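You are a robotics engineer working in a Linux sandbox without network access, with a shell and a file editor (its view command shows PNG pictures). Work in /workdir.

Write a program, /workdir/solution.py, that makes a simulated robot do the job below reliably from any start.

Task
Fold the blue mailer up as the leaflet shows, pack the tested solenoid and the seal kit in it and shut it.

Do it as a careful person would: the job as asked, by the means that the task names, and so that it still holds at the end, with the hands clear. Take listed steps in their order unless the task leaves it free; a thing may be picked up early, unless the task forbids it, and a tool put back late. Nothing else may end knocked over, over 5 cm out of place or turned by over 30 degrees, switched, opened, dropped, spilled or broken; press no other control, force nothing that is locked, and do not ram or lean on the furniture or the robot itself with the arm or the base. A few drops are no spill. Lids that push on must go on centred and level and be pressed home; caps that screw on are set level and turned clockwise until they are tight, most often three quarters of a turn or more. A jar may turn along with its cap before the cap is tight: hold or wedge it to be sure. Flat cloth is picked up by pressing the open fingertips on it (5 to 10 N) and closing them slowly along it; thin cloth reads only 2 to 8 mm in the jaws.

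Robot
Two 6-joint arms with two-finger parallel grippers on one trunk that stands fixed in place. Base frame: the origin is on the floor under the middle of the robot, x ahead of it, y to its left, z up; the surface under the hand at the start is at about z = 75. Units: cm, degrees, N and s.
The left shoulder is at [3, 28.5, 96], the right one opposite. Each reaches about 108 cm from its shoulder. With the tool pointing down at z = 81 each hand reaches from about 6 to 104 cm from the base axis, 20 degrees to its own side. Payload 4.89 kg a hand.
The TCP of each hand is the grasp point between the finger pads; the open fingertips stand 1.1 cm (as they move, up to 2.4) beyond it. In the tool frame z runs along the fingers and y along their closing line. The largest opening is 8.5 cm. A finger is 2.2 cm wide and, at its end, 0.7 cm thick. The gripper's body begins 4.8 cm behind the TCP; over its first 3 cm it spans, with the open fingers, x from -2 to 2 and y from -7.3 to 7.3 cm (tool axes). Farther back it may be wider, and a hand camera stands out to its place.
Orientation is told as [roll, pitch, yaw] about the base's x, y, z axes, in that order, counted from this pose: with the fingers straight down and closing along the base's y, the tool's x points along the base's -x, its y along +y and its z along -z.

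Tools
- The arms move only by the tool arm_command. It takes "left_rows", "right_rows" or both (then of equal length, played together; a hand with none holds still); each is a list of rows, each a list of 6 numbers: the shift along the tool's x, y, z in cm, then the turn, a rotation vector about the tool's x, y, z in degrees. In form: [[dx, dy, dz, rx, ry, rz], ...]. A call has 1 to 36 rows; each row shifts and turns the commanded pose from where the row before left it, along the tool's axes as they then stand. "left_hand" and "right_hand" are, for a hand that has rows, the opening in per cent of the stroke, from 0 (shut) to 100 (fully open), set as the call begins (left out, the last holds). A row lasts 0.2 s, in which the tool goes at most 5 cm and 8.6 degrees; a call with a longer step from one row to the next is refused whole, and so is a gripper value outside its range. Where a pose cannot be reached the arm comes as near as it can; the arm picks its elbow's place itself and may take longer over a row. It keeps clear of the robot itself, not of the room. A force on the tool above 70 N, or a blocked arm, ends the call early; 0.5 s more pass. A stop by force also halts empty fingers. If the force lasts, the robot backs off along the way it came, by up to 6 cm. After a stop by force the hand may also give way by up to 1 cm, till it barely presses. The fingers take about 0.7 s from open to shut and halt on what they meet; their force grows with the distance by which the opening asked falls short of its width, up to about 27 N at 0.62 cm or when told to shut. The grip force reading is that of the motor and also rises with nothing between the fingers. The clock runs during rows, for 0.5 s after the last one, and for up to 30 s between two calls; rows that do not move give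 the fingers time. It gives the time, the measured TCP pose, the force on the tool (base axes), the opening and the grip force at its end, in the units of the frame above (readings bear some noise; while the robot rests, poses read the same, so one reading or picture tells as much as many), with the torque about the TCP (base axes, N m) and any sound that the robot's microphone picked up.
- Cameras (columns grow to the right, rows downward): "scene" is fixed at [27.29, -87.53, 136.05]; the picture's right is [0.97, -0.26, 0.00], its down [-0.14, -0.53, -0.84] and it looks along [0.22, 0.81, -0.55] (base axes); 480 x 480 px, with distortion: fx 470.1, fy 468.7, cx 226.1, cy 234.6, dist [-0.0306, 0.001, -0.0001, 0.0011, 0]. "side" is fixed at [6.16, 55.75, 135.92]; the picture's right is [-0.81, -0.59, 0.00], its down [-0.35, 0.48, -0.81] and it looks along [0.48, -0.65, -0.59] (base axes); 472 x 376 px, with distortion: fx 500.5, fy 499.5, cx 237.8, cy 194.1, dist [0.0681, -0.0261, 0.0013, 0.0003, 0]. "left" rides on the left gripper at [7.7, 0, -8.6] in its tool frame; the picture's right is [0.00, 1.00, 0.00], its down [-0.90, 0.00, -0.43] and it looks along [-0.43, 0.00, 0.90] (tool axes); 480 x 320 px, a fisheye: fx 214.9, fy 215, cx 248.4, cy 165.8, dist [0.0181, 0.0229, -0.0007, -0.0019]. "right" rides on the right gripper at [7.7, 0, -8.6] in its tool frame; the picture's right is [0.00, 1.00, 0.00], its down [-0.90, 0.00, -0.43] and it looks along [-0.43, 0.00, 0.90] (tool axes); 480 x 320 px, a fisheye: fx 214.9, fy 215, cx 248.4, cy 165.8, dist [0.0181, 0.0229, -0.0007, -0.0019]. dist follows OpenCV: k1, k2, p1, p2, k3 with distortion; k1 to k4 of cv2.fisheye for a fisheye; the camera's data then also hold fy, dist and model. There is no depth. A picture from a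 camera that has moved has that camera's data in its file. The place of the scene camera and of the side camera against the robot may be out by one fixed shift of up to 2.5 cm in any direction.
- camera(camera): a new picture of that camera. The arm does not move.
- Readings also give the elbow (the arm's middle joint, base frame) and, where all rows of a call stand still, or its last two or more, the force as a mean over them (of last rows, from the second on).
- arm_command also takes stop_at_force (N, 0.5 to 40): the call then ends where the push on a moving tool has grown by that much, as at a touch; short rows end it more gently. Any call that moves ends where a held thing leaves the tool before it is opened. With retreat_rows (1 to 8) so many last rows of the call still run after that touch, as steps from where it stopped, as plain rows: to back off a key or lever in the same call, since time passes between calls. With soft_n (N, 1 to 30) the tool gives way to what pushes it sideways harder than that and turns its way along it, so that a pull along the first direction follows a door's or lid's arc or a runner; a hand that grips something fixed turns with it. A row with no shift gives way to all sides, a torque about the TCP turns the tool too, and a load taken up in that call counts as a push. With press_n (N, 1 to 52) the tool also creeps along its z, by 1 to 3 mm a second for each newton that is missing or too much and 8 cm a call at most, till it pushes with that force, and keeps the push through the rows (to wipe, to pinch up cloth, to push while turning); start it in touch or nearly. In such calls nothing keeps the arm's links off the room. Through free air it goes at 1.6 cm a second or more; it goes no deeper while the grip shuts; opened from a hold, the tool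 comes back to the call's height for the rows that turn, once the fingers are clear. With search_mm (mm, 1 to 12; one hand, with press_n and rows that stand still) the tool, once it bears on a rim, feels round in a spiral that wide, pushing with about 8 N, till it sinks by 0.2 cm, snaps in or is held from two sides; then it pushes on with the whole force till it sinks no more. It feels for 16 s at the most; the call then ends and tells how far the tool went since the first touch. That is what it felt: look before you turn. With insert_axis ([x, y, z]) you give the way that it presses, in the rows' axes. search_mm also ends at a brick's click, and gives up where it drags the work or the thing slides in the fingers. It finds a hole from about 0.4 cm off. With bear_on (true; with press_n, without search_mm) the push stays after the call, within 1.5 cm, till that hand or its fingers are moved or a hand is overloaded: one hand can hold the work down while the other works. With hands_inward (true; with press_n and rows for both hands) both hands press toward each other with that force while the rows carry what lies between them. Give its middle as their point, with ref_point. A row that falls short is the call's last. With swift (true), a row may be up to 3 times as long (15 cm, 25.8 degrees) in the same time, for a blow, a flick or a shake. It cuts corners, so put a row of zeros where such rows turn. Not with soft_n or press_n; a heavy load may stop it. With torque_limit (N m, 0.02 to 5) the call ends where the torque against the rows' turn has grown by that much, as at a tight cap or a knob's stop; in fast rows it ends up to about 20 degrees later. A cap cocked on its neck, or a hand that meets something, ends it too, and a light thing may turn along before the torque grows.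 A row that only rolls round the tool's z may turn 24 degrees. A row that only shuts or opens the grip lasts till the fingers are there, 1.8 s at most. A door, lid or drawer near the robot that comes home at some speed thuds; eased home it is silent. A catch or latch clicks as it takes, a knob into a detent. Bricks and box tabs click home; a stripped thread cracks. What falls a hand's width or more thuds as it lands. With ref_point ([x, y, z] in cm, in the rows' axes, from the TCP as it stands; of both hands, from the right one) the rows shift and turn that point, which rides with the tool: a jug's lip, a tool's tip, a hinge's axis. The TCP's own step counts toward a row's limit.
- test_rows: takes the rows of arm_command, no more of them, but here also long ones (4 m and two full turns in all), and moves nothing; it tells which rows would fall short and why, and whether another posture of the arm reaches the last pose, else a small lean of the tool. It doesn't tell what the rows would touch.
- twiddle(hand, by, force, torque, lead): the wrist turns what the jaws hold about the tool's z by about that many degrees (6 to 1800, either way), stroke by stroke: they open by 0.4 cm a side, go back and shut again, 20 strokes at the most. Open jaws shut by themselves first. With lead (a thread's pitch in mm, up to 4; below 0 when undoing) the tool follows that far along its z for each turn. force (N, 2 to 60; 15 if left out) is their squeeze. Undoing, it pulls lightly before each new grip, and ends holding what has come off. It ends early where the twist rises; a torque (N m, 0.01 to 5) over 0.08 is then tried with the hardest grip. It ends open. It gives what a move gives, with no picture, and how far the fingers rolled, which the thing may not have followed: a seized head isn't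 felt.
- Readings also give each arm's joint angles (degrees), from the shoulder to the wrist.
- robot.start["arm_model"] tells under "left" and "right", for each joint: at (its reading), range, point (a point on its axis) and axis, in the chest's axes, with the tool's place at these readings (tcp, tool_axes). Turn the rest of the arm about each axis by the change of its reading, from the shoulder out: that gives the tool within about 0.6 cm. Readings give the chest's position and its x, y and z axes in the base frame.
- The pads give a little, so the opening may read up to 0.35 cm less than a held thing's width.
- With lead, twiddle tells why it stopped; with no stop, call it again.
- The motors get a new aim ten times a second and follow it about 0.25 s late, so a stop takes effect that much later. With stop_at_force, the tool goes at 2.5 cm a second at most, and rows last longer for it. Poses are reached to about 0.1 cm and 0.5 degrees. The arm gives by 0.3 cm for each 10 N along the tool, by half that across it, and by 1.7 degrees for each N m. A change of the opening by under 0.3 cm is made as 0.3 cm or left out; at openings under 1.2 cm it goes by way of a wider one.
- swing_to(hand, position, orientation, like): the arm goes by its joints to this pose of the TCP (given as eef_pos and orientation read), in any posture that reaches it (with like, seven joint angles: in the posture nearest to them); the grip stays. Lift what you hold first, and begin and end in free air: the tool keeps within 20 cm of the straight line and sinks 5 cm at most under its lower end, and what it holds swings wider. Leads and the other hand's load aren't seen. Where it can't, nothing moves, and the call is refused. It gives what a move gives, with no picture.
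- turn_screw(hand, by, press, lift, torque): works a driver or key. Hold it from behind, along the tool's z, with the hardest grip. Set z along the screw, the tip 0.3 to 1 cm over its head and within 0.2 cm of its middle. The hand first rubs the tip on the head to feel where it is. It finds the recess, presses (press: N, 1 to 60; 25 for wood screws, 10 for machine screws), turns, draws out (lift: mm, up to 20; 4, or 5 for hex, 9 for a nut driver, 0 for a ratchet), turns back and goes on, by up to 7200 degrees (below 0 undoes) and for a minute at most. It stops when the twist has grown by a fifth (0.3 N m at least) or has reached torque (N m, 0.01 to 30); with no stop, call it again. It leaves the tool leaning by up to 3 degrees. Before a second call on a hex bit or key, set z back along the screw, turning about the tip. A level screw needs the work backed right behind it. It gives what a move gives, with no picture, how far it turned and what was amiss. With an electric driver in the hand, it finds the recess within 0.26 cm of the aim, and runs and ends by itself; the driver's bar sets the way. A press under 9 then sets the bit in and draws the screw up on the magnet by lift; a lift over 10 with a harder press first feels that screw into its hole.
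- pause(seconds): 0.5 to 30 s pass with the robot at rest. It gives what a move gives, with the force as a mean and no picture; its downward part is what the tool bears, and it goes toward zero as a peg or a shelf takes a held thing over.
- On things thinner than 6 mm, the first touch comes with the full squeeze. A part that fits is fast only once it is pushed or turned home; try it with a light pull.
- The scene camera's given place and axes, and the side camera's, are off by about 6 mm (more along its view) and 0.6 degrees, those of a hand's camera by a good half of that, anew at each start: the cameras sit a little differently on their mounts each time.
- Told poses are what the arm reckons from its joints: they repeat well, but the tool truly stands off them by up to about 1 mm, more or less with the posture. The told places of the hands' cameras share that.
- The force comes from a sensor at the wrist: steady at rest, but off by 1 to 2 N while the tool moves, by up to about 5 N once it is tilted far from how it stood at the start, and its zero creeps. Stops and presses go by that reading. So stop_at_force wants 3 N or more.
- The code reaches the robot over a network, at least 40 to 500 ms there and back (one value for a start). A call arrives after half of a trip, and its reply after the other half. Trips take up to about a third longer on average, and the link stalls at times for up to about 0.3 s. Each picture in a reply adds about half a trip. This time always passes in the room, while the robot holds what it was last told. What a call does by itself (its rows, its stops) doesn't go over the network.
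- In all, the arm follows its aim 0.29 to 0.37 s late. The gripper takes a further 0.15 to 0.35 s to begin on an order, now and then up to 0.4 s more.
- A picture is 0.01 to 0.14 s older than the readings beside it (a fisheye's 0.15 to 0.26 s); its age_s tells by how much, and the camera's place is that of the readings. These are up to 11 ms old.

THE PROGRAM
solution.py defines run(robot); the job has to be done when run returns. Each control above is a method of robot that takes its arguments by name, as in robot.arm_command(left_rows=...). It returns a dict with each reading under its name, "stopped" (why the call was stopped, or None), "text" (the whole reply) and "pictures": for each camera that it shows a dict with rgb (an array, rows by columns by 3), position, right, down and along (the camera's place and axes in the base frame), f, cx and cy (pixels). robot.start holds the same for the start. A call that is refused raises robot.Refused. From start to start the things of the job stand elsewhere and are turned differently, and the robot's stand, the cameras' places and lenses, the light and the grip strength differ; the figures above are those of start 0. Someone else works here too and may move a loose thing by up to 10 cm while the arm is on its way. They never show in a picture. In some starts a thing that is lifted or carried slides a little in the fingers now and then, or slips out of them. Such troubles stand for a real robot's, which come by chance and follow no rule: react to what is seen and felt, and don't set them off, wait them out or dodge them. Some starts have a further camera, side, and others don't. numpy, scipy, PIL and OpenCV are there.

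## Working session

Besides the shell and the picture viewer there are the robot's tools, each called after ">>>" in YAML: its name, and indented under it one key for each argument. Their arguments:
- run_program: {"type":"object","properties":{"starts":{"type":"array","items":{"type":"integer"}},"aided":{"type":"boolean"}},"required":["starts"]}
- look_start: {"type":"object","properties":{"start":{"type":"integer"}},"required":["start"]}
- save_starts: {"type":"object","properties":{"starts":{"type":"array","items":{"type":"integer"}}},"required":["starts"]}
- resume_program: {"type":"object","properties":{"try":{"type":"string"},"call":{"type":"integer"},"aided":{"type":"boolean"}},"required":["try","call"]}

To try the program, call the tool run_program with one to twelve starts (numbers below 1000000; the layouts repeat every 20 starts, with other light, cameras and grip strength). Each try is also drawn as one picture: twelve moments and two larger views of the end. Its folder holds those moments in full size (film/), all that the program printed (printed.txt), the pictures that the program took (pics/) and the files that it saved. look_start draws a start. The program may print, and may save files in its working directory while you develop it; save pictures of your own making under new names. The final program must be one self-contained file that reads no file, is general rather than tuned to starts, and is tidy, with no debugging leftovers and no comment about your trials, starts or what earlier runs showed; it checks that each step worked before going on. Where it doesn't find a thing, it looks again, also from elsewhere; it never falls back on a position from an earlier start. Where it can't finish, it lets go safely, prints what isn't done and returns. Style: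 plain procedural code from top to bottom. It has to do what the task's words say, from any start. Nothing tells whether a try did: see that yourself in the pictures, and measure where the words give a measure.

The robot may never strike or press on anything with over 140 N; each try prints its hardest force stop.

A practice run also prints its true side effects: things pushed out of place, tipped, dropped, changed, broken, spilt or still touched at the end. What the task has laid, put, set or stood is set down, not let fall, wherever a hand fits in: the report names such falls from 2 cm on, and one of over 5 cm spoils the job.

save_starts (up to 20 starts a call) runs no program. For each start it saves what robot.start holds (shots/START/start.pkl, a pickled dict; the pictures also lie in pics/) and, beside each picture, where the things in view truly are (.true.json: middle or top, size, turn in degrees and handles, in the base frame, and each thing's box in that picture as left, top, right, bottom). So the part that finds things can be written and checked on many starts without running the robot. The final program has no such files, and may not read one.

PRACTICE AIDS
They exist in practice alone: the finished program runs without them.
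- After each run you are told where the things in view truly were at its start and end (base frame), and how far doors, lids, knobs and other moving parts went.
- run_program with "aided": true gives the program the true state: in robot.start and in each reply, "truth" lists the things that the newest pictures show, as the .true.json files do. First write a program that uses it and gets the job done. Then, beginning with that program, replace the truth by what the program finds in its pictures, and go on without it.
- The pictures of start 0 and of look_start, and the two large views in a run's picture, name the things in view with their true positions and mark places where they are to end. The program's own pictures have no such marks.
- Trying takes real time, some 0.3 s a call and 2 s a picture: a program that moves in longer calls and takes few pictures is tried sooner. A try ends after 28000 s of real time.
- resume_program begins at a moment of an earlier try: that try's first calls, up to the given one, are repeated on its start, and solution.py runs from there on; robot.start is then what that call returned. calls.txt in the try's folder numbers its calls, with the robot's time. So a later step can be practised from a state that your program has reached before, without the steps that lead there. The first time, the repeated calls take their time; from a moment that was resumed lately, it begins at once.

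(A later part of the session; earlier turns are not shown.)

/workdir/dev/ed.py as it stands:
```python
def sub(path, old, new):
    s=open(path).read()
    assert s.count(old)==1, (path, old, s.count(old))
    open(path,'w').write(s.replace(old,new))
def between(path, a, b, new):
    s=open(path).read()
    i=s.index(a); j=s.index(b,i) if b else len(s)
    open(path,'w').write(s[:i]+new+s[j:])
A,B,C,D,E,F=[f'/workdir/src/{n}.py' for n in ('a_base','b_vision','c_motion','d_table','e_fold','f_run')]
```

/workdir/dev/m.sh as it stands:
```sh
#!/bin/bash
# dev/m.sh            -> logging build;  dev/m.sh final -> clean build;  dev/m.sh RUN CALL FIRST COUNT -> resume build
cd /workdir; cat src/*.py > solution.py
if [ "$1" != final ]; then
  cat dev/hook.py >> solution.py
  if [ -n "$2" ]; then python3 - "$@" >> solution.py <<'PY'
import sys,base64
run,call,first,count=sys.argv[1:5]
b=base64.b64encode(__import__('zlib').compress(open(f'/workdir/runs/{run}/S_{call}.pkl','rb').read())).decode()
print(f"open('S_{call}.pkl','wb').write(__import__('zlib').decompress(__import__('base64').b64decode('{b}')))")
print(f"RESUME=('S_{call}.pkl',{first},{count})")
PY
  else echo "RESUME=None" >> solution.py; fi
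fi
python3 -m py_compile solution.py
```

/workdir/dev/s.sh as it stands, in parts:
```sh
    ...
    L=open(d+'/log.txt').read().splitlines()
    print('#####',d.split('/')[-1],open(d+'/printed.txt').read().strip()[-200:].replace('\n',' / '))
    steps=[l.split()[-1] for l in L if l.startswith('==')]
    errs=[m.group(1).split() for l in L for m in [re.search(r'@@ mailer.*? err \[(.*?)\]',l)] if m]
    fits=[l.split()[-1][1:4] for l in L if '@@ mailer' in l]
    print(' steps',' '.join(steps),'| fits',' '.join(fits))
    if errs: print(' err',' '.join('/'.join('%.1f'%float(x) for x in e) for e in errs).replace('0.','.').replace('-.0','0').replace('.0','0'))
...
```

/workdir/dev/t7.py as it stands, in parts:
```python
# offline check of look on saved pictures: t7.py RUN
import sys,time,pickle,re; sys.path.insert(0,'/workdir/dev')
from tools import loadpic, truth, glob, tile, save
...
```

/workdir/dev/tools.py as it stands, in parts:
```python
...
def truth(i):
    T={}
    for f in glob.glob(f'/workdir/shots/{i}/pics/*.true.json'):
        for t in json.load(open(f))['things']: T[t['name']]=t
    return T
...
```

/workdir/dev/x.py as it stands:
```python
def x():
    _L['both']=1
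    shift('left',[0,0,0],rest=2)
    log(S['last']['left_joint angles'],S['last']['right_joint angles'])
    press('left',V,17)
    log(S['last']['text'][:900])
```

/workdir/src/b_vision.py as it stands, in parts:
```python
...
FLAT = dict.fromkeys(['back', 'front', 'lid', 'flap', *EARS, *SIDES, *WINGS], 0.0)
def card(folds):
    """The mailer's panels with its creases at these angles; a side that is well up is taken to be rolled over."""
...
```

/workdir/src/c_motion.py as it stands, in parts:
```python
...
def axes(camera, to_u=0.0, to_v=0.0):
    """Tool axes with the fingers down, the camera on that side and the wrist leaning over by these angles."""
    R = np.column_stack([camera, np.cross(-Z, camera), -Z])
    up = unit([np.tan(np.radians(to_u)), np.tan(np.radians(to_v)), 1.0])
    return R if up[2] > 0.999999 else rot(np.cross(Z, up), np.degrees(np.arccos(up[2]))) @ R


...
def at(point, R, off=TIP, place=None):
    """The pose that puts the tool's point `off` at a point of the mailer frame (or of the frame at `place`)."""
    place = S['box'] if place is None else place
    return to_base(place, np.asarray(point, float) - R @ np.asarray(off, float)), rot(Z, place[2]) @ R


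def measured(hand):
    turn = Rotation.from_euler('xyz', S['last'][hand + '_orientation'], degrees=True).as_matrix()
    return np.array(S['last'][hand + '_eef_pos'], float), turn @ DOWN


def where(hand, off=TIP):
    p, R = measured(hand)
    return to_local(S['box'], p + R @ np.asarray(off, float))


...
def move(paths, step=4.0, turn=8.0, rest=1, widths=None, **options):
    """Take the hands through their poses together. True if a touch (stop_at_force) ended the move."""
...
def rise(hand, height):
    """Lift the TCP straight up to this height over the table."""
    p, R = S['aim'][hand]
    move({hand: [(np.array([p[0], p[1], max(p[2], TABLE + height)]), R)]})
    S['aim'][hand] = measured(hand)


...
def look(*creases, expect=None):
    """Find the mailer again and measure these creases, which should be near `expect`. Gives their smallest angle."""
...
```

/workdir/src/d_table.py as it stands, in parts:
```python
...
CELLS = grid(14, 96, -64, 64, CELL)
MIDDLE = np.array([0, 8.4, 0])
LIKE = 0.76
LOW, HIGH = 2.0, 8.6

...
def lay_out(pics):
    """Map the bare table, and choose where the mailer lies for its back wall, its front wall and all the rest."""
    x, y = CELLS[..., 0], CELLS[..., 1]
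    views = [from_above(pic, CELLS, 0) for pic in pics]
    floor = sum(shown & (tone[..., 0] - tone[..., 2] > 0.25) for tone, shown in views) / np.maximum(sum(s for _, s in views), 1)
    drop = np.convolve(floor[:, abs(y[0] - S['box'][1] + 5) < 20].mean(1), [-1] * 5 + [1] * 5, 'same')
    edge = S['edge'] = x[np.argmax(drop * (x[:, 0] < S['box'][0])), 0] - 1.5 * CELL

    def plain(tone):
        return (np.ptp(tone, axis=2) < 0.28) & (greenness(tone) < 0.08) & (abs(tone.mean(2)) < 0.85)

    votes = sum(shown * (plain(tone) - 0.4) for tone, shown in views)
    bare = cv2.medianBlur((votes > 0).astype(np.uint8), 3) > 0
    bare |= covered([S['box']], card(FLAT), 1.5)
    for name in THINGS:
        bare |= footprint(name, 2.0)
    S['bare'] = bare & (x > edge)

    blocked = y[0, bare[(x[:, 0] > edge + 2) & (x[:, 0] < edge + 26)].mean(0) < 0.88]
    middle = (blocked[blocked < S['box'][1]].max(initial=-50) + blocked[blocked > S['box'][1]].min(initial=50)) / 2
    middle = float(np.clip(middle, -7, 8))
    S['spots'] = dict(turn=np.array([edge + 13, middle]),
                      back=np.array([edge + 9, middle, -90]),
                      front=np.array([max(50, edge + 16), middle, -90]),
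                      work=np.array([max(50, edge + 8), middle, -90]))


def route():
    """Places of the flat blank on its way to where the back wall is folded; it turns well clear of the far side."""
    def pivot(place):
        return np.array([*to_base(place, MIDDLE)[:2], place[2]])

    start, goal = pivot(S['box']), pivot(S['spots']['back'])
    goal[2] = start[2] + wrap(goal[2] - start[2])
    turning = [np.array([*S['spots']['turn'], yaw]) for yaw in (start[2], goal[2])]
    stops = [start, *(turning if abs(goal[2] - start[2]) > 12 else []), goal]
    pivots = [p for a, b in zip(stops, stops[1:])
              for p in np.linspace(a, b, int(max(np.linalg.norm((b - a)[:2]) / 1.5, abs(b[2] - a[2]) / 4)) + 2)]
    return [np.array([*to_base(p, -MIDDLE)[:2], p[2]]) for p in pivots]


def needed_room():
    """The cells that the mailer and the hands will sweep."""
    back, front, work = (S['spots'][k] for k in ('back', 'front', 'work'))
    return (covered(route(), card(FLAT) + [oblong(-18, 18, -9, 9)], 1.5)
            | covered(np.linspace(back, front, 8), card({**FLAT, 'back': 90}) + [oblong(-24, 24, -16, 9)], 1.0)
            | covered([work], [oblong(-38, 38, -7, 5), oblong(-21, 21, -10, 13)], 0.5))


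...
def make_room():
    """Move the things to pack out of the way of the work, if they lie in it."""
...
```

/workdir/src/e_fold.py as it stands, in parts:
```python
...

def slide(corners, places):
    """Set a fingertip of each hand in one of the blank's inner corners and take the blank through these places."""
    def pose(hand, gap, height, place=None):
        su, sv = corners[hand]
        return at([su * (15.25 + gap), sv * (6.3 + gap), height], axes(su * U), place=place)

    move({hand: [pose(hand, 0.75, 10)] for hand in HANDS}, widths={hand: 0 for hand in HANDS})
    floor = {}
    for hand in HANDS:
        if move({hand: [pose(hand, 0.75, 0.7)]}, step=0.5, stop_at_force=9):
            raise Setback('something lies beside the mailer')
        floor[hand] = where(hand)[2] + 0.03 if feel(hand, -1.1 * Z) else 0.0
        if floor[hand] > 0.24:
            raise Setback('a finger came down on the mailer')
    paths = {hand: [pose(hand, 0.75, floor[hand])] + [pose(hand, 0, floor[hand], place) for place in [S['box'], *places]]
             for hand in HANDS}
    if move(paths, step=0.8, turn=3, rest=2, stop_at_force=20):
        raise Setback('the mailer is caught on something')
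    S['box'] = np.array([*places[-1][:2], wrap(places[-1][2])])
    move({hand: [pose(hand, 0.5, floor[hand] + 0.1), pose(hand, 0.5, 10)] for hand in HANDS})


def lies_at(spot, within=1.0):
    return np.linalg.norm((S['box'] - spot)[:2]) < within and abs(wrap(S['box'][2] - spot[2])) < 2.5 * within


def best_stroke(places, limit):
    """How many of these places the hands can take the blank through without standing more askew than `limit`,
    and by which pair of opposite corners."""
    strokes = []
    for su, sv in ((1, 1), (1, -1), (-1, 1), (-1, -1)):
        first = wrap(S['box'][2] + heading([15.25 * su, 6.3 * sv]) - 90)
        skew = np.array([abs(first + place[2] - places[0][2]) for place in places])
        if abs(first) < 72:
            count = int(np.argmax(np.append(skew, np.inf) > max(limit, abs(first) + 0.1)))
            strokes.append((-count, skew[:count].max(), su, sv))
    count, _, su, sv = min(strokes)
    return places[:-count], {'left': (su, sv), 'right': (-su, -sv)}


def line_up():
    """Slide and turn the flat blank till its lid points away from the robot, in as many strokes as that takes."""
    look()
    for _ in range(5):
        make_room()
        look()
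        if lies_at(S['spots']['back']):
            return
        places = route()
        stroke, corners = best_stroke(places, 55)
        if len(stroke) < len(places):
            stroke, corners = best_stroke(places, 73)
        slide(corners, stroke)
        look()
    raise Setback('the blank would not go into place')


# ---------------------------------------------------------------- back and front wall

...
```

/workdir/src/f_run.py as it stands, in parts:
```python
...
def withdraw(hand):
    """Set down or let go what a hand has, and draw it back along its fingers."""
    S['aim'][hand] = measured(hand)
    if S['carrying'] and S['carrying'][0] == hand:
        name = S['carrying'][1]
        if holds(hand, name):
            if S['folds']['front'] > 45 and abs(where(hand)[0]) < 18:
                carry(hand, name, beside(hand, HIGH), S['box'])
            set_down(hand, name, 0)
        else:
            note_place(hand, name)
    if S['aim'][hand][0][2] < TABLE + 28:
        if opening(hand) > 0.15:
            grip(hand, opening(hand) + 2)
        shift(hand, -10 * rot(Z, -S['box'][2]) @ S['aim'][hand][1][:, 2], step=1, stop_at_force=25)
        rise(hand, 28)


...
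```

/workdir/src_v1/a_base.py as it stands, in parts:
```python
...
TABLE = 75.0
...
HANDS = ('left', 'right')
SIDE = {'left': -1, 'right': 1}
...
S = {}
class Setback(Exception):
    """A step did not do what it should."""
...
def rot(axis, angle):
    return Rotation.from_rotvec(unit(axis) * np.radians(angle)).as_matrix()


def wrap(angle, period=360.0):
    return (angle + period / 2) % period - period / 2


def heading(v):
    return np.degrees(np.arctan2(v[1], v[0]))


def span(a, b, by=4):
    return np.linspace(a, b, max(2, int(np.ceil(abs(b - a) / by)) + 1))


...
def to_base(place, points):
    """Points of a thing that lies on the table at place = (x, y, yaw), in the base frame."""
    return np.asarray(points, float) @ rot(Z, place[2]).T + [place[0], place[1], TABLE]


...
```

```bash
cd /workdir; cat > /tmp/e2.py <<'P'
import sys; sys.path.insert(0,'/workdir/dev')
from ed import *
sub(D,"""    S['spots'] = dict(turn=np.array([edge + 13, middle]),
                      back=""","""    S['spots'] = dict(back=""")
between(D,"def route():","def needed_room",'''def leftmost_corner(yaw):
    """The inner corner of the blank that lies farthest to the robot's left, as the signs of its u and v."""
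    return max(((1, 1), (1, -1), (-1, 1), (-1, -1)), key=lambda signs: (rot(Z, yaw)[:2, :2] @ (CORNER * signs))[1])


def route():
    """Places of the flat blank on its way to where the back wall is folded.

    It turns as near to the table's edge as keeps its weight, and the fingers in its corners, on the table.
    """
    def turning(yaw):
        corner = rot(Z, yaw)[:2, :2] @ (CORNER * leftmost_corner(yaw))
        x = S['edge'] + max(abs(corner[0]) + 2, 13 - (rot(Z, yaw) @ MIDDLE)[0])
        return np.array([max(x, goal[0]), goal[1], yaw])

    start, goal = S['box'], S['spots']['back']
    turn = wrap(goal[2] - start[2])
    turns = [turning(start[2] + by) for by in span(0, turn, 3)]
    return [*np.linspace(start, turns[0], 20), *turns]


''')
sub(D,"MIDDLE = np.array([0, 8.4, 0])\n","MIDDLE = np.array([0, 8.4, 0])\nCORNER = np.array([15.25, 6.3])\n")
between(E,"def slide(","    floor = {}",'''def slide(corners, places):
    """Set a fingertip of each hand in one of the blank's inner corners and take the blank through these places."""
    def pose(hand, gap, height, place=None):
        return at([*(CORNER + gap) * corners[hand], height], axes(camera[hand]), place=place)

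    halfway = rot(Z, (places[0][2] + places[-1][2]) / 2)
    camera = {hand: max((U, -U), key=lambda side: halfway @ side @ [-1, -0.4 * SIDE[hand], 0]) for hand in HANDS}
    move({hand: [pose(hand, 0.75, 10)] for hand in HANDS}, widths={hand: 0 for hand in HANDS})
''')
sub(E,"floor[hand] = where(hand)[2] + 0.03 if","floor[hand] = where(hand)[2] + 0.05 if")
between(E,"def best_stroke(","# ---------------------------------------------------------------- back and front wall",'''def line_up():
    """Slide and turn the flat blank till its lid points away from the robot, a quarter turn at most in a stroke."""
    for _ in range(5):
        look()
        make_room()
        look()
        if lies_at(S['spots']['back']):
            return
        places = route()
        first = places[0][2] + np.clip(places[-1][2] - places[0][2], -4, 4)
        su, sv = leftmost_corner(first)
        stroke = [place for place in places if abs(wrap(place[2] + heading(CORNER * (su, sv)) - 90)) < 73]
        slide({'left': (su, sv), 'right': (-su, -sv)}, stroke)
    raise Setback('the blank would not go into place')


''')
sub(F,'''        rise(hand, 28)
''','''        rise(hand, 34)
    S['last'] = S['robot'].swing_to(hand=hand, position=[56, -26 * SIDE[hand], TABLE + 36], orientation=[0, 0, 0],
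                                    like=S['robot'].start[hand + '_joint angles'])
    S['aim'][hand], S['pics'] = measured(hand), None
''')
sub(F,"< TABLE + 28:","< TABLE + 31:")
P
python3 /tmp/e2.py; sed -i 's/def run(robot):\n//' dev/hook.py; dev/m.sh; cat > dev/t8.py <<'E'
import sys,pickle; sys.path.insert(0,'/workdir/dev')
from tools import truth
exec(''.join(open(f'/workdir/src/{n}.py').read() for n in ('a_base','b_vision','c_motion','d_table')))
np.set_printoptions(precision=1,suppress=True,linewidth=200)
E={**dict.fromkeys((2,11,17,19),25.3),**dict.fromkeys((0,7,8),30.3),**dict.fromkeys((6,9,12,14,16),35.3),1:40.3,**dict.fromkeys((3,4,10,13,15,18),45.3)}
for s in range(20):
    T=truth(s); m=T['blue mailer']
    if s not in E: print(s,m['centre'],m['yaw'],{k:v['centre'] for k,v in T.items() if 'mailer' not in k}); continue
    rack=[v['centre'][1] for k,v in T.items() if 'spool' in k or 'spring' in k]
    S['box']=np.array([*m['centre'][:2],m['yaw']]); S['edge']=E[s]
    mid=np.clip(max(rack)+42,-7,8) if rack else 0
    S['spots']=dict(back=np.array([E[s]+9,mid,-90]))
    out=f'{s} e{E[s]} yaw {m["yaw"]} mid {mid:.0f} box {S["box"][:2]}'
    for k in range(4):
        places=route()
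        first = places[0][2] + np.clip(places[-1][2] - places[0][2], -4, 4)
        su, sv = leftmost_corner(first)
        stroke = [place for place in places if abs(wrap(place[2] + heading(CORNER * (su, sv)) - 90)) < 73]
        L=np.array([to_base(p,[*CORNER*(su,sv),0]) for p in stroke]); R=np.array([to_base(p,[*-CORNER*(su,sv),0]) for p in stroke])
        rim=np.vstack([to_base(p,np.vstack(card(FLAT))) for p in stroke[19:]])
        out+=f' | to {stroke[-1][2]:.0f} edge+{min(L[:,0].min(),R[:,0].min())-E[s]:.1f} pan {min(np.hypot(L[:,0]-6,L[:,1]-42).min(),np.hypot(R[:,0]-6,R[:,1]+42).min()):.0f} far+{rim[:,0].max()-E[s]:.0f} xmax {max(L[:,0].max(),R[:,0].max()):.0f}'
        S['box']=stroke[-1]
        if len(stroke)==len(places): break
    print(out)
E
python3 dev/t8.py
```

```text
0 e30.3 yaw -82.0 mid -7 box [42.8 -8.4] | to -90 edge+2.7 pan 33 far+39 xmax 47
1 e40.3 yaw -64.0 mid 7 box [59.9  8.7] | to -90 edge+2.7 pan 46 far+39 xmax 61
2 e25.3 yaw -91.0 mid 2 box [42.   6.9] | to -90 edge+2.4 pan 36 far+38 xmax 49
3 e45.3 yaw -140.0 mid 2 box [65.9  3.9] | to -90 edge+2.0 pan 49 far+39 xmax 74
4 e45.3 yaw -111.0 mid 2 box [63.1  1.3] | to -90 edge+2.7 pan 49 far+39 xmax 64
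5 [55.3, 3.8, 75.1] -128.0 {'tested solenoid': [60.0, 29.4, 76.2], 'seal kit': [60.3, -28.2, 75.9]}
6 e35.3 yaw 23.0 mid 2 box [56.8  2.4] | to -4 edge+1.2 pan 46 far+40 xmax 68 | to -90 edge+2.0 pan 40 far+40 xmax 67
7 e30.3 yaw -93.0 mid -7 box [44.4 -5. ] | to -90 edge+1.9 pan 33 far+38 xmax 51
8 e30.3 yaw -97.0 mid -3 box [43.7 -3.7] | to -90 edge+2.7 pan 40 far+39 xmax 48
9 e35.3 yaw -81.0 mid 0 box [52.1 13.4] | to -90 edge+2.7 pan 42 far+39 xmax 56
10 e45.3 yaw -157.0 mid 0 box [64.1  8.3] | to -90 edge+2.0 pan 50 far+39 xmax 76
11 e25.3 yaw -72.0 mid 2 box [41.7  7.2] | to -90 edge+2.7 pan 36 far+39 xmax 43
12 e35.3 yaw -81.0 mid -3 box [53.   2.7] | to -90 edge+2.7 pan 40 far+39 xmax 57
13 e45.3 yaw -75.0 mid 7 box [59.3  7. ] | to -90 edge+2.7 pan 54 far+39 xmax 61
14 e35.3 yaw -94.0 mid -3 box [53.2 -4.6] | to -90 edge+1.7 pan 39 far+38 xmax 61
15 e45.3 yaw -113.0 mid 0 box [63.  -4.9] | to -90 edge+2.7 pan 50 far+39 xmax 63
16 e35.3 yaw -31.0 mid 2 box [52.5  1.9] | to -90 edge+2.0 pan 40 far+39 xmax 62
17 e25.3 yaw 68.0 mid -7 box [ 56.6 -12.9] | to -4 edge+1.2 pan 33 far+40 xmax 58 | to -90 edge+2.0 pan 30 far+40 xmax 57
18 e45.3 yaw -55.0 mid 7 box [65.7  8.3] | to -90 edge+2.7 pan 49 far+39 xmax 69
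19 e25.3 yaw 146.0 mid -7 box [49.1 -4.4] | to 184 edge+1.0 pan 44 far+40 xmax 58 | to 270 edge+2.0 pan 29 far+40 xmax 57
```

```bash
cd /workdir; sed -i 's/max(abs(corner\[0\]) + 2, /max(abs(corner[0]) + 2.4, /' src/d_table.py; python3 - <<'P'
import sys; sys.path.insert(0,'/workdir/dev')
from ed import *
sub('/workdir/dev/s.sh',"open(d+'/printed.txt').read().strip()[-200:].replace('\\n',' / ')","open(d+'/printed.txt').read().strip().split('\\n')[-1][:60]")
sub('/workdir/dev/s.sh',"    fits=[l.split()[-1][1:4] for l in L if '@@ mailer' in l]\n","    fits=['min %.2f'%min(float(l.split()[-1]) for l in L if '@@ mailer' in l)]\n    errs=[[max((e[i] for e in errs[2:]),key=lambda x:abs(float(x)),default=0) for i in range(3)]] if errs else []\n    fits+=[' '.join(l.split()[1][:3]+re.search(r' 0(\\.\\d+)',l).group(1) for l in L if '@@ s' in l and 'spots' not in l)]\n")
P
dev/m.sh; dev/s.sh 053_start16
```

```text
##### 053_start16 The mailer is folded, packed and shut.
 steps 0 11 64 79 96 147 198 234 318 327 356 378 404 | fits min 0.91 sol.91 sea.92 sol.76 sea.87 sol.41 sol.86 sol.41 sol.90 sol.82 sol.67 sea.45 sea.89 sea.71
 err .3/.2/-.6
     !!SETBACK the mailer is caught on something
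     !!SETBACK the mailer is caught on something
     !!SETBACK the solenoid is not between the fingers
 end LID91 TF88 BW90 LBE90 RBE91 FW90 LFE92 RFE91 RLW92 LOW90 RIW86 ROW90 RWT95 LLW91 LIW86 LWT94 clicks 4
```

>>> run_program:
  starts: [3,6,17,19]
  aided: true

```text
start 3: the program ran to its end; ended at 450 s after 194 calls; force stops 0; side effects: none; picture: runs/054_start3/film.png
truly, at the start (base frame, cm): blue mailer middle [65.9, 3.9, 75.1], turned -140.0 degrees; tested solenoid middle [52.8, 23.9, 76.2], turned -43.0 degrees; blue mailer inside top [66.1, 3.6, 75.3], turned -140.0 degrees; seal kit middle [53.2, -21.0, 75.9], turned 94.0 degrees; blue mailer right lid wing middle [68.9, -16.5, 75.1], turned to 0.0 degrees (shut 90.0, open 0.0); blue mailer left front ear middle [69.1, 18.0, 75.1], turned to -0.0 degrees (shut 90.0, open 0.0); red spool middle [63.5, -40.1, 77.6], turned -90.0 degrees; blue mailer tuck flap middle [82.4, -16.2, 75.1], turned to -0.0 degrees (shut 90.0, open 0.0); blue mailer right back ear middle [62.6, -10.2, 75.1], turned to 0.0 degrees (shut 90.0, open 0.0); blue mailer lid middle [77.1, -9.7, 75.1], turned to -0.0 degrees (shut 90.0, open 0.0); gold spool middle [63.5, -44.7, 77.5], turned -90.0 degrees; blue spring middle [56.0, -40.1, 76.7], turned -90.0 degrees; blue mailer front wall middle [60.2, 10.7, 75.1], turned to 0.0 degrees (shut 90.0, open 0.0); blue mailer left wall top middle [78.3, 14.2, 75.1], turned to 0.0 degrees (shut 90.0, open 0.0); blue mailer left inner wall middle [81.1, 16.5, 75.1], turned to 0.0 degrees (shut 90.0, open 0.0); blue mailer left outer wall middle [75.6, 11.9, 75.1], turned to -0.0 degrees (shut 90.0, open 0.0)
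truly, at the end (base frame, cm): blue mailer middle [54.1, 2.2, 75.2], turned -90.0 degrees; tested solenoid middle [65.3, 34.0, 76.2], turned -90.0 degrees; blue mailer inside top [54.5, 2.2, 75.3], turned -90.0 degrees; seal kit middle [71.5, -33.0, 75.9], turned 0.0 degrees; blue mailer left lid wing middle [57.9, 12.8, 87.0], turned to 0.1 degrees (shut 90.0, open 0.0); blue mailer tuck flap middle [56.2, 2.2, 95.2], turned to 5.8 degrees (shut 90.0, open 0.0); blue mailer right lid wing middle [57.8, -8.4, 87.0], turned to 0.1 degrees (shut 90.0, open 0.0); blue mailer lid middle [57.9, 2.2, 87.0], turned to 1.0 degrees (shut 90.0, open 0.0); blue mailer left back ear middle [61.0, 13.0, 78.5], turned to -41.8 degrees (shut 90.0, open 0.0); blue mailer left inner wall middle [54.3, 21.9, 75.2], turned to 0.0 degrees (shut 90.0, open 0.0); blue mailer left wall top middle [54.2, 18.4, 75.2], turned to 0.1 degrees (shut 90.0, open 0.0); red spool middle [63.5, -40.1, 77.6], turned -90.0 degrees; blue mailer right inner wall middle [53.9, -17.5, 75.1], turned to 0.4 degrees (shut 90.0, open 0.0); blue spring middle [56.0, -40.1, 76.7], turned -90.0 degrees; blue mailer right back ear middle [60.8, -8.7, 78.5], turned to -41.8 degrees (shut 90.0, open 0.0); blue mailer left outer wall middle [54.2, 14.8, 75.2], turned to 0.0 degrees (shut 90.0, open 0.0)
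truly, parts that move: blue mailer right lid wing turns from 90 (shut) to 0 (open) degrees: 0 at the start, 0 to 0.1 on the way, 0.1 at the end; blue mailer left front ear turns from 90 (shut) to 0 (open) degrees: -0 at the start, -0 to 0.3 on the way, 0.2 at the end; blue mailer tuck flap turns from 90 (shut) to 0 (open) degrees: -0 at the start, -15.6 to 79.9 on the way, 5.8 at the end; blue mailer right back ear turns from 90 (shut) to 0 (open) degrees: 0 at the start, -77.8 to 0.1 on the way, -41.8 at the end; blue mailer lid turns from 90 (shut) to 0 (open) degrees: -0 at the start, -0 to 6.6 on the way, 1 at the end; blue mailer front wall turns from 90 (shut) to 0 (open) degrees: 0 at the start, 0 to 0.1 on the way, 0 at the end; blue mailer left wall top turns from 90 (shut) to 0 (open) degrees: 0 at the start, 0 to 0.2 on the way, 0.1 at the end; blue mailer left inner wall turns from 90 (shut) to 0 (open) degrees: 0 at the start, 0 to 0 on the way, 0 at the end
Setback on the way to fold the back wall up: the back wall does not stay up
Setback on the way to fold the back wall up: the back wall does not stay up
Setback on the way to fold the back wall up: the back wall does not stay up
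Setback on the way to fold the back wall up: the back wall does not stay up
Not done: fold the back wall up; fold the front wall up; fold the ears in; roll the side walls; pack the solenoid; pack the seal kit; fold the lid's wings; shut the lid

start 6: the program ran to its end; ended at 992 s after 414 calls; force stops 0; side effects: none; picture: runs/054_start6/film.png
truly, at the start (base frame, cm): blue mailer middle [56.8, 2.4, 75.1], turned 23.0 degrees; tested solenoid middle [47.4, 38.1, 76.2], turned -131.0 degrees; blue mailer inside top [56.6, 2.7, 75.3], turned 23.0 degrees; seal kit middle [73.4, -15.5, 75.9], turned 167.0 degrees; red spool middle [53.5, -40.1, 77.6], turned -90.0 degrees; gold spool middle [53.5, -44.7, 77.5], turned -90.0 degrees; blue mailer front wall middle [60.2, -5.8, 75.1], turned to 0.0 degrees (shut 90.0, open 0.0); blue mailer left front ear middle [49.6, -10.2, 75.1], turned to -0.0 degrees (shut 90.0, open 0.0); blue spring middle [46.0, -40.1, 76.7], turned -90.0 degrees; black spool middle [53.5, -49.3, 77.4], turned -90.0 degrees; blue mailer right lid wing middle [59.7, 22.8, 75.1], turned to 0.0 degrees (shut 90.0, open 0.0); green spring middle [46.0, -44.7, 76.6], turned -90.0 degrees; blue mailer right front ear middle [70.8, -1.2, 75.1], turned to -0.0 degrees (shut 90.0, open 0.0); blue mailer tuck flap middle [46.7, 26.4, 75.1], turned to -0.0 degrees (shut 90.0, open 0.0); silver spool middle [53.5, -53.9, 77.3], turned -90.0 degrees; purple spring middle [46.0, -49.3, 76.5], turned -90.0 degrees
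truly, at the end (base frame, cm): blue mailer middle [98.4, 79.7, 75.1], turned -177.0 degrees; tested solenoid middle [100.8, 78.9, 76.5], turned -162.0 degrees; blue mailer inside top [98.4, 79.3, 75.3], turned -177.0 degrees; seal kit middle [72.6, 58.3, 75.9], turned 118.0 degrees; blue mailer tuck flap middle [98.7, 75.2, 95.5], turned to 3.6 degrees (shut 90.0, open 0.0); blue mailer right lid wing middle [88.1, 73.8, 87.2], turned to -2.7 degrees (shut 90.0, open 0.0); blue mailer lid middle [98.7, 74.5, 87.1], turned to 2.5 degrees (shut 90.0, open 0.0); blue mailer right wall top middle [89.4, 79.2, 81.6], turned to 92.1 degrees (shut 90.0, open 0.0); blue mailer right back ear middle [89.6, 76.1, 78.2], turned to 89.5 degrees (shut 90.0, open 0.0); blue mailer back wall middle [98.7, 74.1, 78.4], turned to 91.1 degrees (shut 90.0, open 0.0); blue mailer left lid wing middle [108.2, 77.0, 87.0], turned to 54.7 degrees (shut 90.0, open 0.0); blue mailer right inner wall middle [89.8, 79.2, 78.4], turned to 87.3 degrees (shut 90.0, open 0.0); blue mailer right outer wall middle [89.1, 79.2, 78.4], turned to 89.6 degrees (shut 90.0, open 0.0); blue mailer right front ear middle [89.3, 82.3, 78.3], turned to 89.5 degrees (shut 90.0, open 0.0); blue mailer left wall top middle [107.4, 80.1, 81.6], turned to 93.5 degrees (shut 90.0, open 0.0); blue mailer left back ear middle [107.6, 77.1, 78.2], turned to 89.5 degrees (shut 90.0, open 0.0)
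truly, parts that move: blue mailer front wall turns from 90 (shut) to 0 (open) degrees: 0 at the start, 0 to 159.9 on the way, 90.1 at the end; blue mailer left front ear turns from 90 (shut) to 0 (open) degrees: -0 at the start, -67.9 to 172 on the way, 89.5 at the end; blue mailer right lid wing turns from 90 (shut) to 0 (open) degrees: 0 at the start, -17 to 2 on the way, -2.7 at the end; blue mailer right front ear turns from 90 (shut) to 0 (open) degrees: -0 at the start, -73.8 to 172 on the way, 89.5 at the end; blue mailer tuck flap turns from 90 (shut) to 0 (open) degrees: -0 at the start, -15.8 to 79.7 on the way, 3.6 at the end; blue mailer left outer wall turns from 90 (shut) to 0 (open) degrees: -0 at the start, -0 to 90.4 on the way, 89.6 at the end; blue mailer right back ear turns from 90 (shut) to 0 (open) degrees: 0 at the start, -75.4 to 169.3 on the way, 89.5 at the end; blue mailer back wall turns from 90 (shut) to 0 (open) degrees: -0 at the start, -0 to 162.8 on the way, 91.1 at the end
Setback on the way to pack the seal kit: the seal kit is not to be seen in the mailer
Setback on the way to pack the seal kit: the seal kit is not to be seen in the mailer
Setback on the way to pack the seal kit: the seal kit is not to be seen in the mailer
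Setback on the way to pack the seal kit: the left hand could not get where it was sent
The left hand did not come clear: the left hand could not get where it was sent
Not done: pack the seal kit; fold the lid's wings; shut the lid

start 17: the program ran to its end; ended at 292 s after 108 calls; force stops 0; side effects: none; picture: runs/054_start17/film.png
truly, at the start (base frame, cm): blue mailer middle [56.6, -12.9, 75.1], turned 68.0 degrees; tested solenoid middle [43.9, 19.9, 76.2], turned -11.0 degrees; blue mailer inside top [56.2, -12.8, 75.3], turned 68.0 degrees; seal kit middle [33.1, -44.6, 75.9], turned 66.0 degrees; blue mailer right inner wall middle [63.9, 5.4, 75.1], turned to 0.0 degrees (shut 90.0, open 0.0); blue mailer right wall top middle [62.6, 2.1, 75.1], turned to 0.0 degrees (shut 90.0, open 0.0); blue mailer right outer wall middle [61.2, -1.2, 75.1], turned to -0.0 degrees (shut 90.0, open 0.0); blue mailer right front ear middle [69.0, -5.5, 75.1], turned to -0.0 degrees (shut 90.0, open 0.0); blue mailer right back ear middle [52.7, 1.0, 75.1], turned to 0.0 degrees (shut 90.0, open 0.0); blue mailer right lid wing middle [44.1, 3.5, 75.1], turned to 0.0 degrees (shut 90.0, open 0.0); leaflet middle [82.8, -15.9, 88.3], turned -94.0 degrees; blue mailer front wall middle [64.8, -16.2, 75.1], turned to 0.0 degrees (shut 90.0, open 0.0); blue mailer back wall middle [48.3, -9.6, 75.1], turned to -0.0 degrees (shut 90.0, open 0.0); blue mailer left front ear middle [60.5, -26.8, 75.1], turned to -0.0 degrees (shut 90.0, open 0.0); blue mailer left inner wall middle [49.3, -31.2, 75.1], turned to 0.0 degrees (shut 90.0, open 0.0); red spool middle [43.5, -55.1, 77.6], turned -90.0 degrees
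truly, at the end (base frame, cm): blue mailer middle [38.6, -7.1, 75.2], turned -28.0 degrees; tested solenoid middle [68.1, 19.0, 76.2], turned -90.0 degrees; blue mailer inside top [38.8, -6.7, 75.3], turned -28.0 degrees; seal kit middle [33.1, -44.6, 75.9], turned 66.0 degrees; blue mailer right inner wall middle [56.1, -16.2, 75.2], turned to -0.1 degrees (shut 90.0, open 0.0); blue mailer tuck flap middle [50.6, 16.0, 75.2], turned to -0.0 degrees (shut 90.0, open 0.0); blue mailer right wall top middle [52.9, -14.6, 75.2], turned to 0.1 degrees (shut 90.0, open 0.0); blue mailer right front ear middle [44.7, -20.2, 75.2], turned to 1.1 degrees (shut 90.0, open 0.0); blue mailer right outer wall middle [49.8, -12.9, 75.2], turned to 0.0 degrees (shut 90.0, open 0.0); leaflet middle [82.8, -15.9, 88.3], turned -94.0 degrees; blue mailer lid middle [46.8, 8.6, 75.2], turned to 0.1 degrees (shut 90.0, open 0.0); blue mailer right back ear middle [52.8, -4.6, 75.2], turned to 0.9 degrees (shut 90.0, open 0.0); blue mailer right lid wing middle [56.2, 3.7, 75.2], turned to 0.1 degrees (shut 90.0, open 0.0); blue mailer left lid wing middle [37.4, 13.5, 75.2], turned to 0.9 degrees (shut 90.0, open 0.0); blue mailer front wall middle [34.5, -14.9, 75.2], turned to 0.1 degrees (shut 90.0, open 0.0)
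truly, parts that move: blue mailer right inner wall turns from 90 (shut) to 0 (open) degrees: 0 at the start, -0.1 to 0.1 on the way, -0.1 at the end; blue mailer right wall top turns from 90 (shut) to 0 (open) degrees: 0 at the start, 0 to 0.5 on the way, 0.1 at the end; blue mailer right outer wall turns from 90 (shut) to 0 (open) degrees: -0 at the start, -0.1 to 0.1 on the way, 0 at the end; blue mailer right front ear turns from 90 (shut) to 0 (open) degrees: -0 at the start, -0 to 4.2 on the way, 1.1 at the end; blue mailer right back ear turns from 90 (shut) to 0 (open) degrees: 0 at the start, 0 to 1.1 on the way, 0.9 at the end; blue mailer right lid wing turns from 90 (shut) to 0 (open) degrees: 0 at the start, 0 to 0.1 on the way, 0.1 at the end; blue mailer front wall turns from 90 (shut) to 0 (open) degrees: 0 at the start, 0 to 0.1 on the way, 0.1 at the end; blue mailer back wall turns from 90 (shut) to 0 (open) degrees: -0 at the start, -0.1 to -0 on the way, -0.1 at the end
Setback on the way to line up the blank: the solenoid is not between the fingers
Setback on the way to line up the blank: the mailer is caught on something
Setback on the way to line up the blank: the mailer is caught on something
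Setback on the way to line up the blank: the mailer is caught on something
Not done: line up the blank; fold the back wall up; fold the front wall up; fold the ears in; roll the side walls; pack the solenoid; pack the seal kit; fold the lid's wings; shut the lid

start 19: the program ran to its end; ended at 378 s after 170 calls; force stops 0; side effects: none; picture: runs/054_start19/film.png
truly, at the start (base frame, cm): blue mailer middle [49.1, -4.4, 75.1], turned 146.0 degrees; tested solenoid middle [52.2, 22.4, 76.2], turned -106.0 degrees; blue mailer inside top [48.9, -4.7, 75.3], turned 146.0 degrees; seal kit middle [41.4, -38.7, 75.9], turned -67.0 degrees; blue mailer left lid wing middle [48.2, -25.0, 75.1], turned to 0.0 degrees (shut 90.0, open 0.0); blue mailer left back ear middle [53.8, -18.1, 75.1], turned to 0.0 degrees (shut 90.0, open 0.0); blue mailer left inner wall middle [65.5, -15.3, 75.1], turned to 0.0 degrees (shut 90.0, open 0.0); blue mailer left wall top middle [62.6, -13.4, 75.1], turned to 0.0 degrees (shut 90.0, open 0.0); blue mailer left outer wall middle [59.6, -11.4, 75.1], turned to -0.0 degrees (shut 90.0, open 0.0); blue mailer lid middle [39.3, -19.1, 75.1], turned to -0.0 degrees (shut 90.0, open 0.0); blue mailer back wall middle [44.2, -11.8, 75.1], turned to -0.0 degrees (shut 90.0, open 0.0); blue mailer tuck flap middle [34.7, -26.1, 75.1], turned to -0.0 degrees (shut 90.0, open 0.0); blue mailer front wall middle [54.0, 3.0, 75.1], turned to 0.0 degrees (shut 90.0, open 0.0); red spool middle [43.5, -50.1, 77.6], turned -90.0 degrees; blue mailer right front ear middle [44.4, 9.3, 75.1], turned to -0.0 degrees (shut 90.0, open 0.0); blue mailer left front ear middle [63.5, -3.5, 75.1], turned to -0.0 degrees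 (shut 90.0, open 0.0)
truly, at the end (base frame, cm): blue mailer middle [38.6, -6.9, 75.2], turned -153.0 degrees; tested solenoid middle [62.8, 24.0, 76.2], turned -90.0 degrees; blue mailer inside top [38.8, -7.2, 75.3], turned -153.0 degrees; seal kit middle [53.0, -52.5, 75.9], turned 1.0 degrees; blue mailer tuck flap middle [50.5, -30.0, 75.2], turned to 0.1 degrees (shut 90.0, open 0.0); blue mailer left lid wing middle [56.1, -17.7, 75.2], turned to 0.1 degrees (shut 90.0, open 0.0); blue mailer lid middle [46.7, -22.6, 75.2], turned to 0.0 degrees (shut 90.0, open 0.0); blue mailer left back ear middle [52.9, -9.4, 75.2], turned to 0.3 degrees (shut 90.0, open 0.0); blue mailer back wall middle [42.7, -14.8, 75.2], turned to -0.1 degrees (shut 90.0, open 0.0); blue mailer right lid wing middle [37.3, -27.4, 75.2], turned to 1.4 degrees (shut 90.0, open 0.0); blue mailer left front ear middle [44.9, 6.2, 75.2], turned to 0.6 degrees (shut 90.0, open 0.0); red spool middle [43.5, -50.1, 77.6], turned -90.0 degrees; blue mailer left inner wall middle [56.2, 2.1, 75.2], turned to -0.2 degrees (shut 90.0, open 0.0); blue mailer right back ear middle [32.4, -19.9, 75.2], turned to 0.4 degrees (shut 90.0, open 0.0); blue mailer left outer wall middle [49.8, -1.1, 75.2], turned to 0.2 degrees (shut 90.0, open 0.0); blue mailer left wall top middle [53.0, 0.5, 75.2], turned to -0.1 degrees (shut 90.0, open 0.0)
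truly, parts that move: blue mailer left lid wing turns from 90 (shut) to 0 (open) degrees: 0 at the start, 0 to 0.1 on the way, 0.1 at the end; blue mailer left back ear turns from 90 (shut) to 0 (open) degrees: 0 at the start, 0 to 0.5 on the way, 0.3 at the end; blue mailer left inner wall turns from 90 (shut) to 0 (open) degrees: 0 at the start, -0.2 to 0 on the way, -0.2 at the end; blue mailer left wall top turns from 90 (shut) to 0 (open) degrees: 0 at the start, -0.1 to 0 on the way, -0.1 at the end; blue mailer left outer wall turns from 90 (shut) to 0 (open) degrees: -0 at the start, -0 to 0.2 on the way, 0.2 at the end; blue mailer lid turns from 90 (shut) to 0 (open) degrees: -0 at the start, -0 to 0.2 on the way, 0 at the end; blue mailer back wall turns from 90 (shut) to 0 (open) degrees: -0 at the start, -0.1 to -0 on the way, -0.1 at the end; blue mailer tuck flap turns from 90 (shut) to 0 (open) degrees: -0 at the start, -0 to 0.1 on the way, 0.1 at the end
Setback on the way to line up the blank: the mailer is caught on something
Setback on the way to line up the blank: the mailer is caught on something
Setback on the way to line up the blank: the mailer is caught on something
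Setback on the way to line up the blank: the mailer is caught on something
Not done: line up the blank; fold the back wall up; fold the front wall up; fold the ears in; roll the side walls; pack the solenoid; pack the seal kit; fold the lid's wings; shut the lid
```

```bash
cd /workdir; dev/s.sh 054
```

```text
##### 054_start17 Not done: line up the blank; fold the back wall up; fold the
 steps 0 10 26 78 93 | fits min 0.96 sol.89 sea.85 sol.82 sol.80 sol.87
 err -.2/-.2/.5
     !!SETBACK the solenoid is not between the fingers
     !!SETBACK the mailer is caught on something
     !!SETBACK the mailer is caught on something
     !!SETBACK the mailer is caught on something
 end RFE3 clicks 0
##### 054_start19 Not done: line up the blank; fold the back wall up; fold the
 steps 0 9 89 116 143 | fits min 0.71 sol.89 sea.91 sol.82 sea.85
 err -.2/.4/-.5
     !!SETBACK the mailer is caught on something
     !!SETBACK the mailer is caught on something
     !!SETBACK the mailer is caught on something
     !!SETBACK the mailer is caught on something
 end LFE3 clicks 0
##### 054_start3 Not done: fold the back wall up; fold the front wall up; fol
 steps 0 11 65 118 144 169 | fits min 0.92 sol.91 sea.91 sol.87 sea.85
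 err -.2/.2/-.9
     !!SETBACK the back wall does not stay up
     !!SETBACK the back wall does not stay up
     !!SETBACK the back wall does not stay up
     !!SETBACK the back wall does not stay up
 end LID2 TF6 BW99 LBE-42 RBE-42 clicks 0
##### 054_start6 Not done: pack the seal kit; fold the lid's wings; shut the 
 steps 0 11 62 113 163 199 283 305 329 356 389 | fits min 0.70 sol.86 sea.87 sol.77 sol.45 sol.83 sol.67 sea.46 sea.85 sea.52 sea.52 sea.78 sea.49 sea.48 sea.75 sea.40 sea.42 sea.74
 err .7/.6/-2.5
     !!SETBACK the seal kit is not to be seen in the mailer
     !!SETBACK the seal kit is not to be seen in the mailer
     !!SETBACK the seal kit is not to be seen in the mailer
   #402 pack.carry | l -21.3,-0.4,2.6 F13,-5,15 w4.63 || LID=7 RLW=-17 box[100.3,79.7,75.1]-177 kit[93.2,69.2,78.2]120t2 sol[102.5,78.9,76.5]-162
     !!SETBACK the left hand could not get where it was sent
 end LID2 TF5 BW91 LBE90 RBE90 FW90 LFE91 RFE91 RLW-3 LOW90 RIW88 ROW90 RWT92 LLW55 LIW86 LWT95 clicks 4
```

```bash
cd /workdir; wc -l src/*.py; cat dev/m.sh dev/l.sh dev/s.sh dev/x.sh; ls runs | tail -20
```

```text
   65 src/a_base.py
  280 src/b_vision.py
  210 src/c_motion.py
  221 src/d_table.py
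  450 src/e_fold.py
   66 src/f_run.py
 1292 total
#!/bin/bash
# dev/m.sh            -> logging build;  dev/m.sh final -> clean build;  dev/m.sh RUN CALL FIRST COUNT -> resume build
cd /workdir; cat src/*.py > solution.py
if [ "$1" != final ]; then
  cat dev/hook.py >> solution.py
  if [ -n "$2" ]; then python3 - "$@" >> solution.py <<'PY'
import sys,base64
run,call,first,count=sys.argv[1:5]
b=base64.b64encode(__import__('zlib').compress(open(f'/workdir/runs/{run}/S_{call}.pkl','rb').read())).decode()
print(f"open('S_{call}.pkl','wb').write(__import__('zlib').decompress(__import__('base64').b64decode('{b}')))")
print(f"RESUME=('S_{call}.pkl',{first},{count})")
PY
  else echo "RESUME=None" >> solution.py; fi
fi
python3 -m py_compile solution.py
#!/bin/bash
# compact log: dev/l.sh RUN [from] [to]
d=$(ls -d /workdir/runs/$1* | head -1)
python3 - "$d/log.txt" "${2:-0}" "${3:-99999}" <<'P'
import sys,re
n=0
for l in open(sys.argv[1]):
    m=re.match(r'#(\d+)',l)
    if m: n=int(m.group(1))
    if not int(sys.argv[2])<=n<=int(sys.argv[3]): continue
    if m and '||' not in l and '!!' not in l and re.search(r'(snap|rise|view_from|let_go|travel)\b',l): continue
    l=re.sub(r'^(#\d+) \S*?([a-z_]+(\.[a-z_]+)?) ',r'\1 \2 ',l).replace('-0,','0,').replace(',-0 ',',0 ').replace(' | ',' ')
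    print(l.rstrip()[:170])
P
#!/bin/bash
# summary of runs: dev/s.sh 050
python3 - "$@" <<'P'
import sys,re,glob
for d in sorted(glob.glob(f'/workdir/runs/{sys.argv[1]}*')):
    L=open(d+'/log.txt').read().splitlines()
    print('#####',d.split('/')[-1],open(d+'/printed.txt').read().strip().split('\n')[-1][:60])
    steps=[l.split()[-1] for l in L if l.startswith('==')]
    errs=[m.group(1).split() for l in L for m in [re.search(r'@@ mailer.*? err \[(.*?)\]',l)] if m]
    fits=['min %.2f'%min(float(l.split()[-1]) for l in L if '@@ mailer' in l)]
    errs=[[max((e[i] for e in errs[2:]),key=lambda x:abs(float(x)),default=0) for i in range(3)]] if errs else []
    fits+=[' '.join(l.split()[1][:3]+re.search(r' 0(\.\d+)',l).group(1) for l in L if '@@ s' in l and 'spots' not in l)]
    print(' steps',' '.join(steps),'| fits',' '.join(fits))
    if errs: print(' err',' '.join('/'.join('%.1f'%float(x) for x in e) for e in errs).replace('0.','.').replace('-.0','0').replace('.0','0'))
    st={}
    for l in L:
        for k,v in re.findall(r'([A-Z]{2,3})=(-?\d+)',l): st[k]=v
        m=re.search(r'F(-?\d+),(-?\d+),(-?\d+)',l)
        big=m and max(abs(int(x)) for x in m.groups())>12 and not re.search(r'press|overfold',l)
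        if '!!' in l and 'held thing' not in l and 'click' not in l or big or ('held thing' in l and re.search('carry|pick',l)): print('  ',l[:190])
    print(' end',' '.join(f'{k}{v}' for k,v in st.items()),'clicks',sum(l.count('click') for l in L))
P
#!/bin/bash
# dev/x.sh RUN PKLCALL CALL  (experiment in dev/x.py, function x)
cd /workdir; dev/m.sh $1 $2 0 1
cat dev/x.py >> solution.py
cat >> solution.py <<P

def _x():
    _L['n'] = $3; S['aim'] = {h: measured(h) for h in HANDS}; x()
JOB = [('x', _wrapped('x', _x))]
P
python3 -m py_compile solution.py
049_start14
050_start0
050_start17
050_start2
050_start3
051_start2
052_start1
052_start10
052_start11
052_start16
052_start3
052_start6
053_start16
053_start17
053_start3
053_start6
054_start17
054_start19
054_start3
054_start6
```

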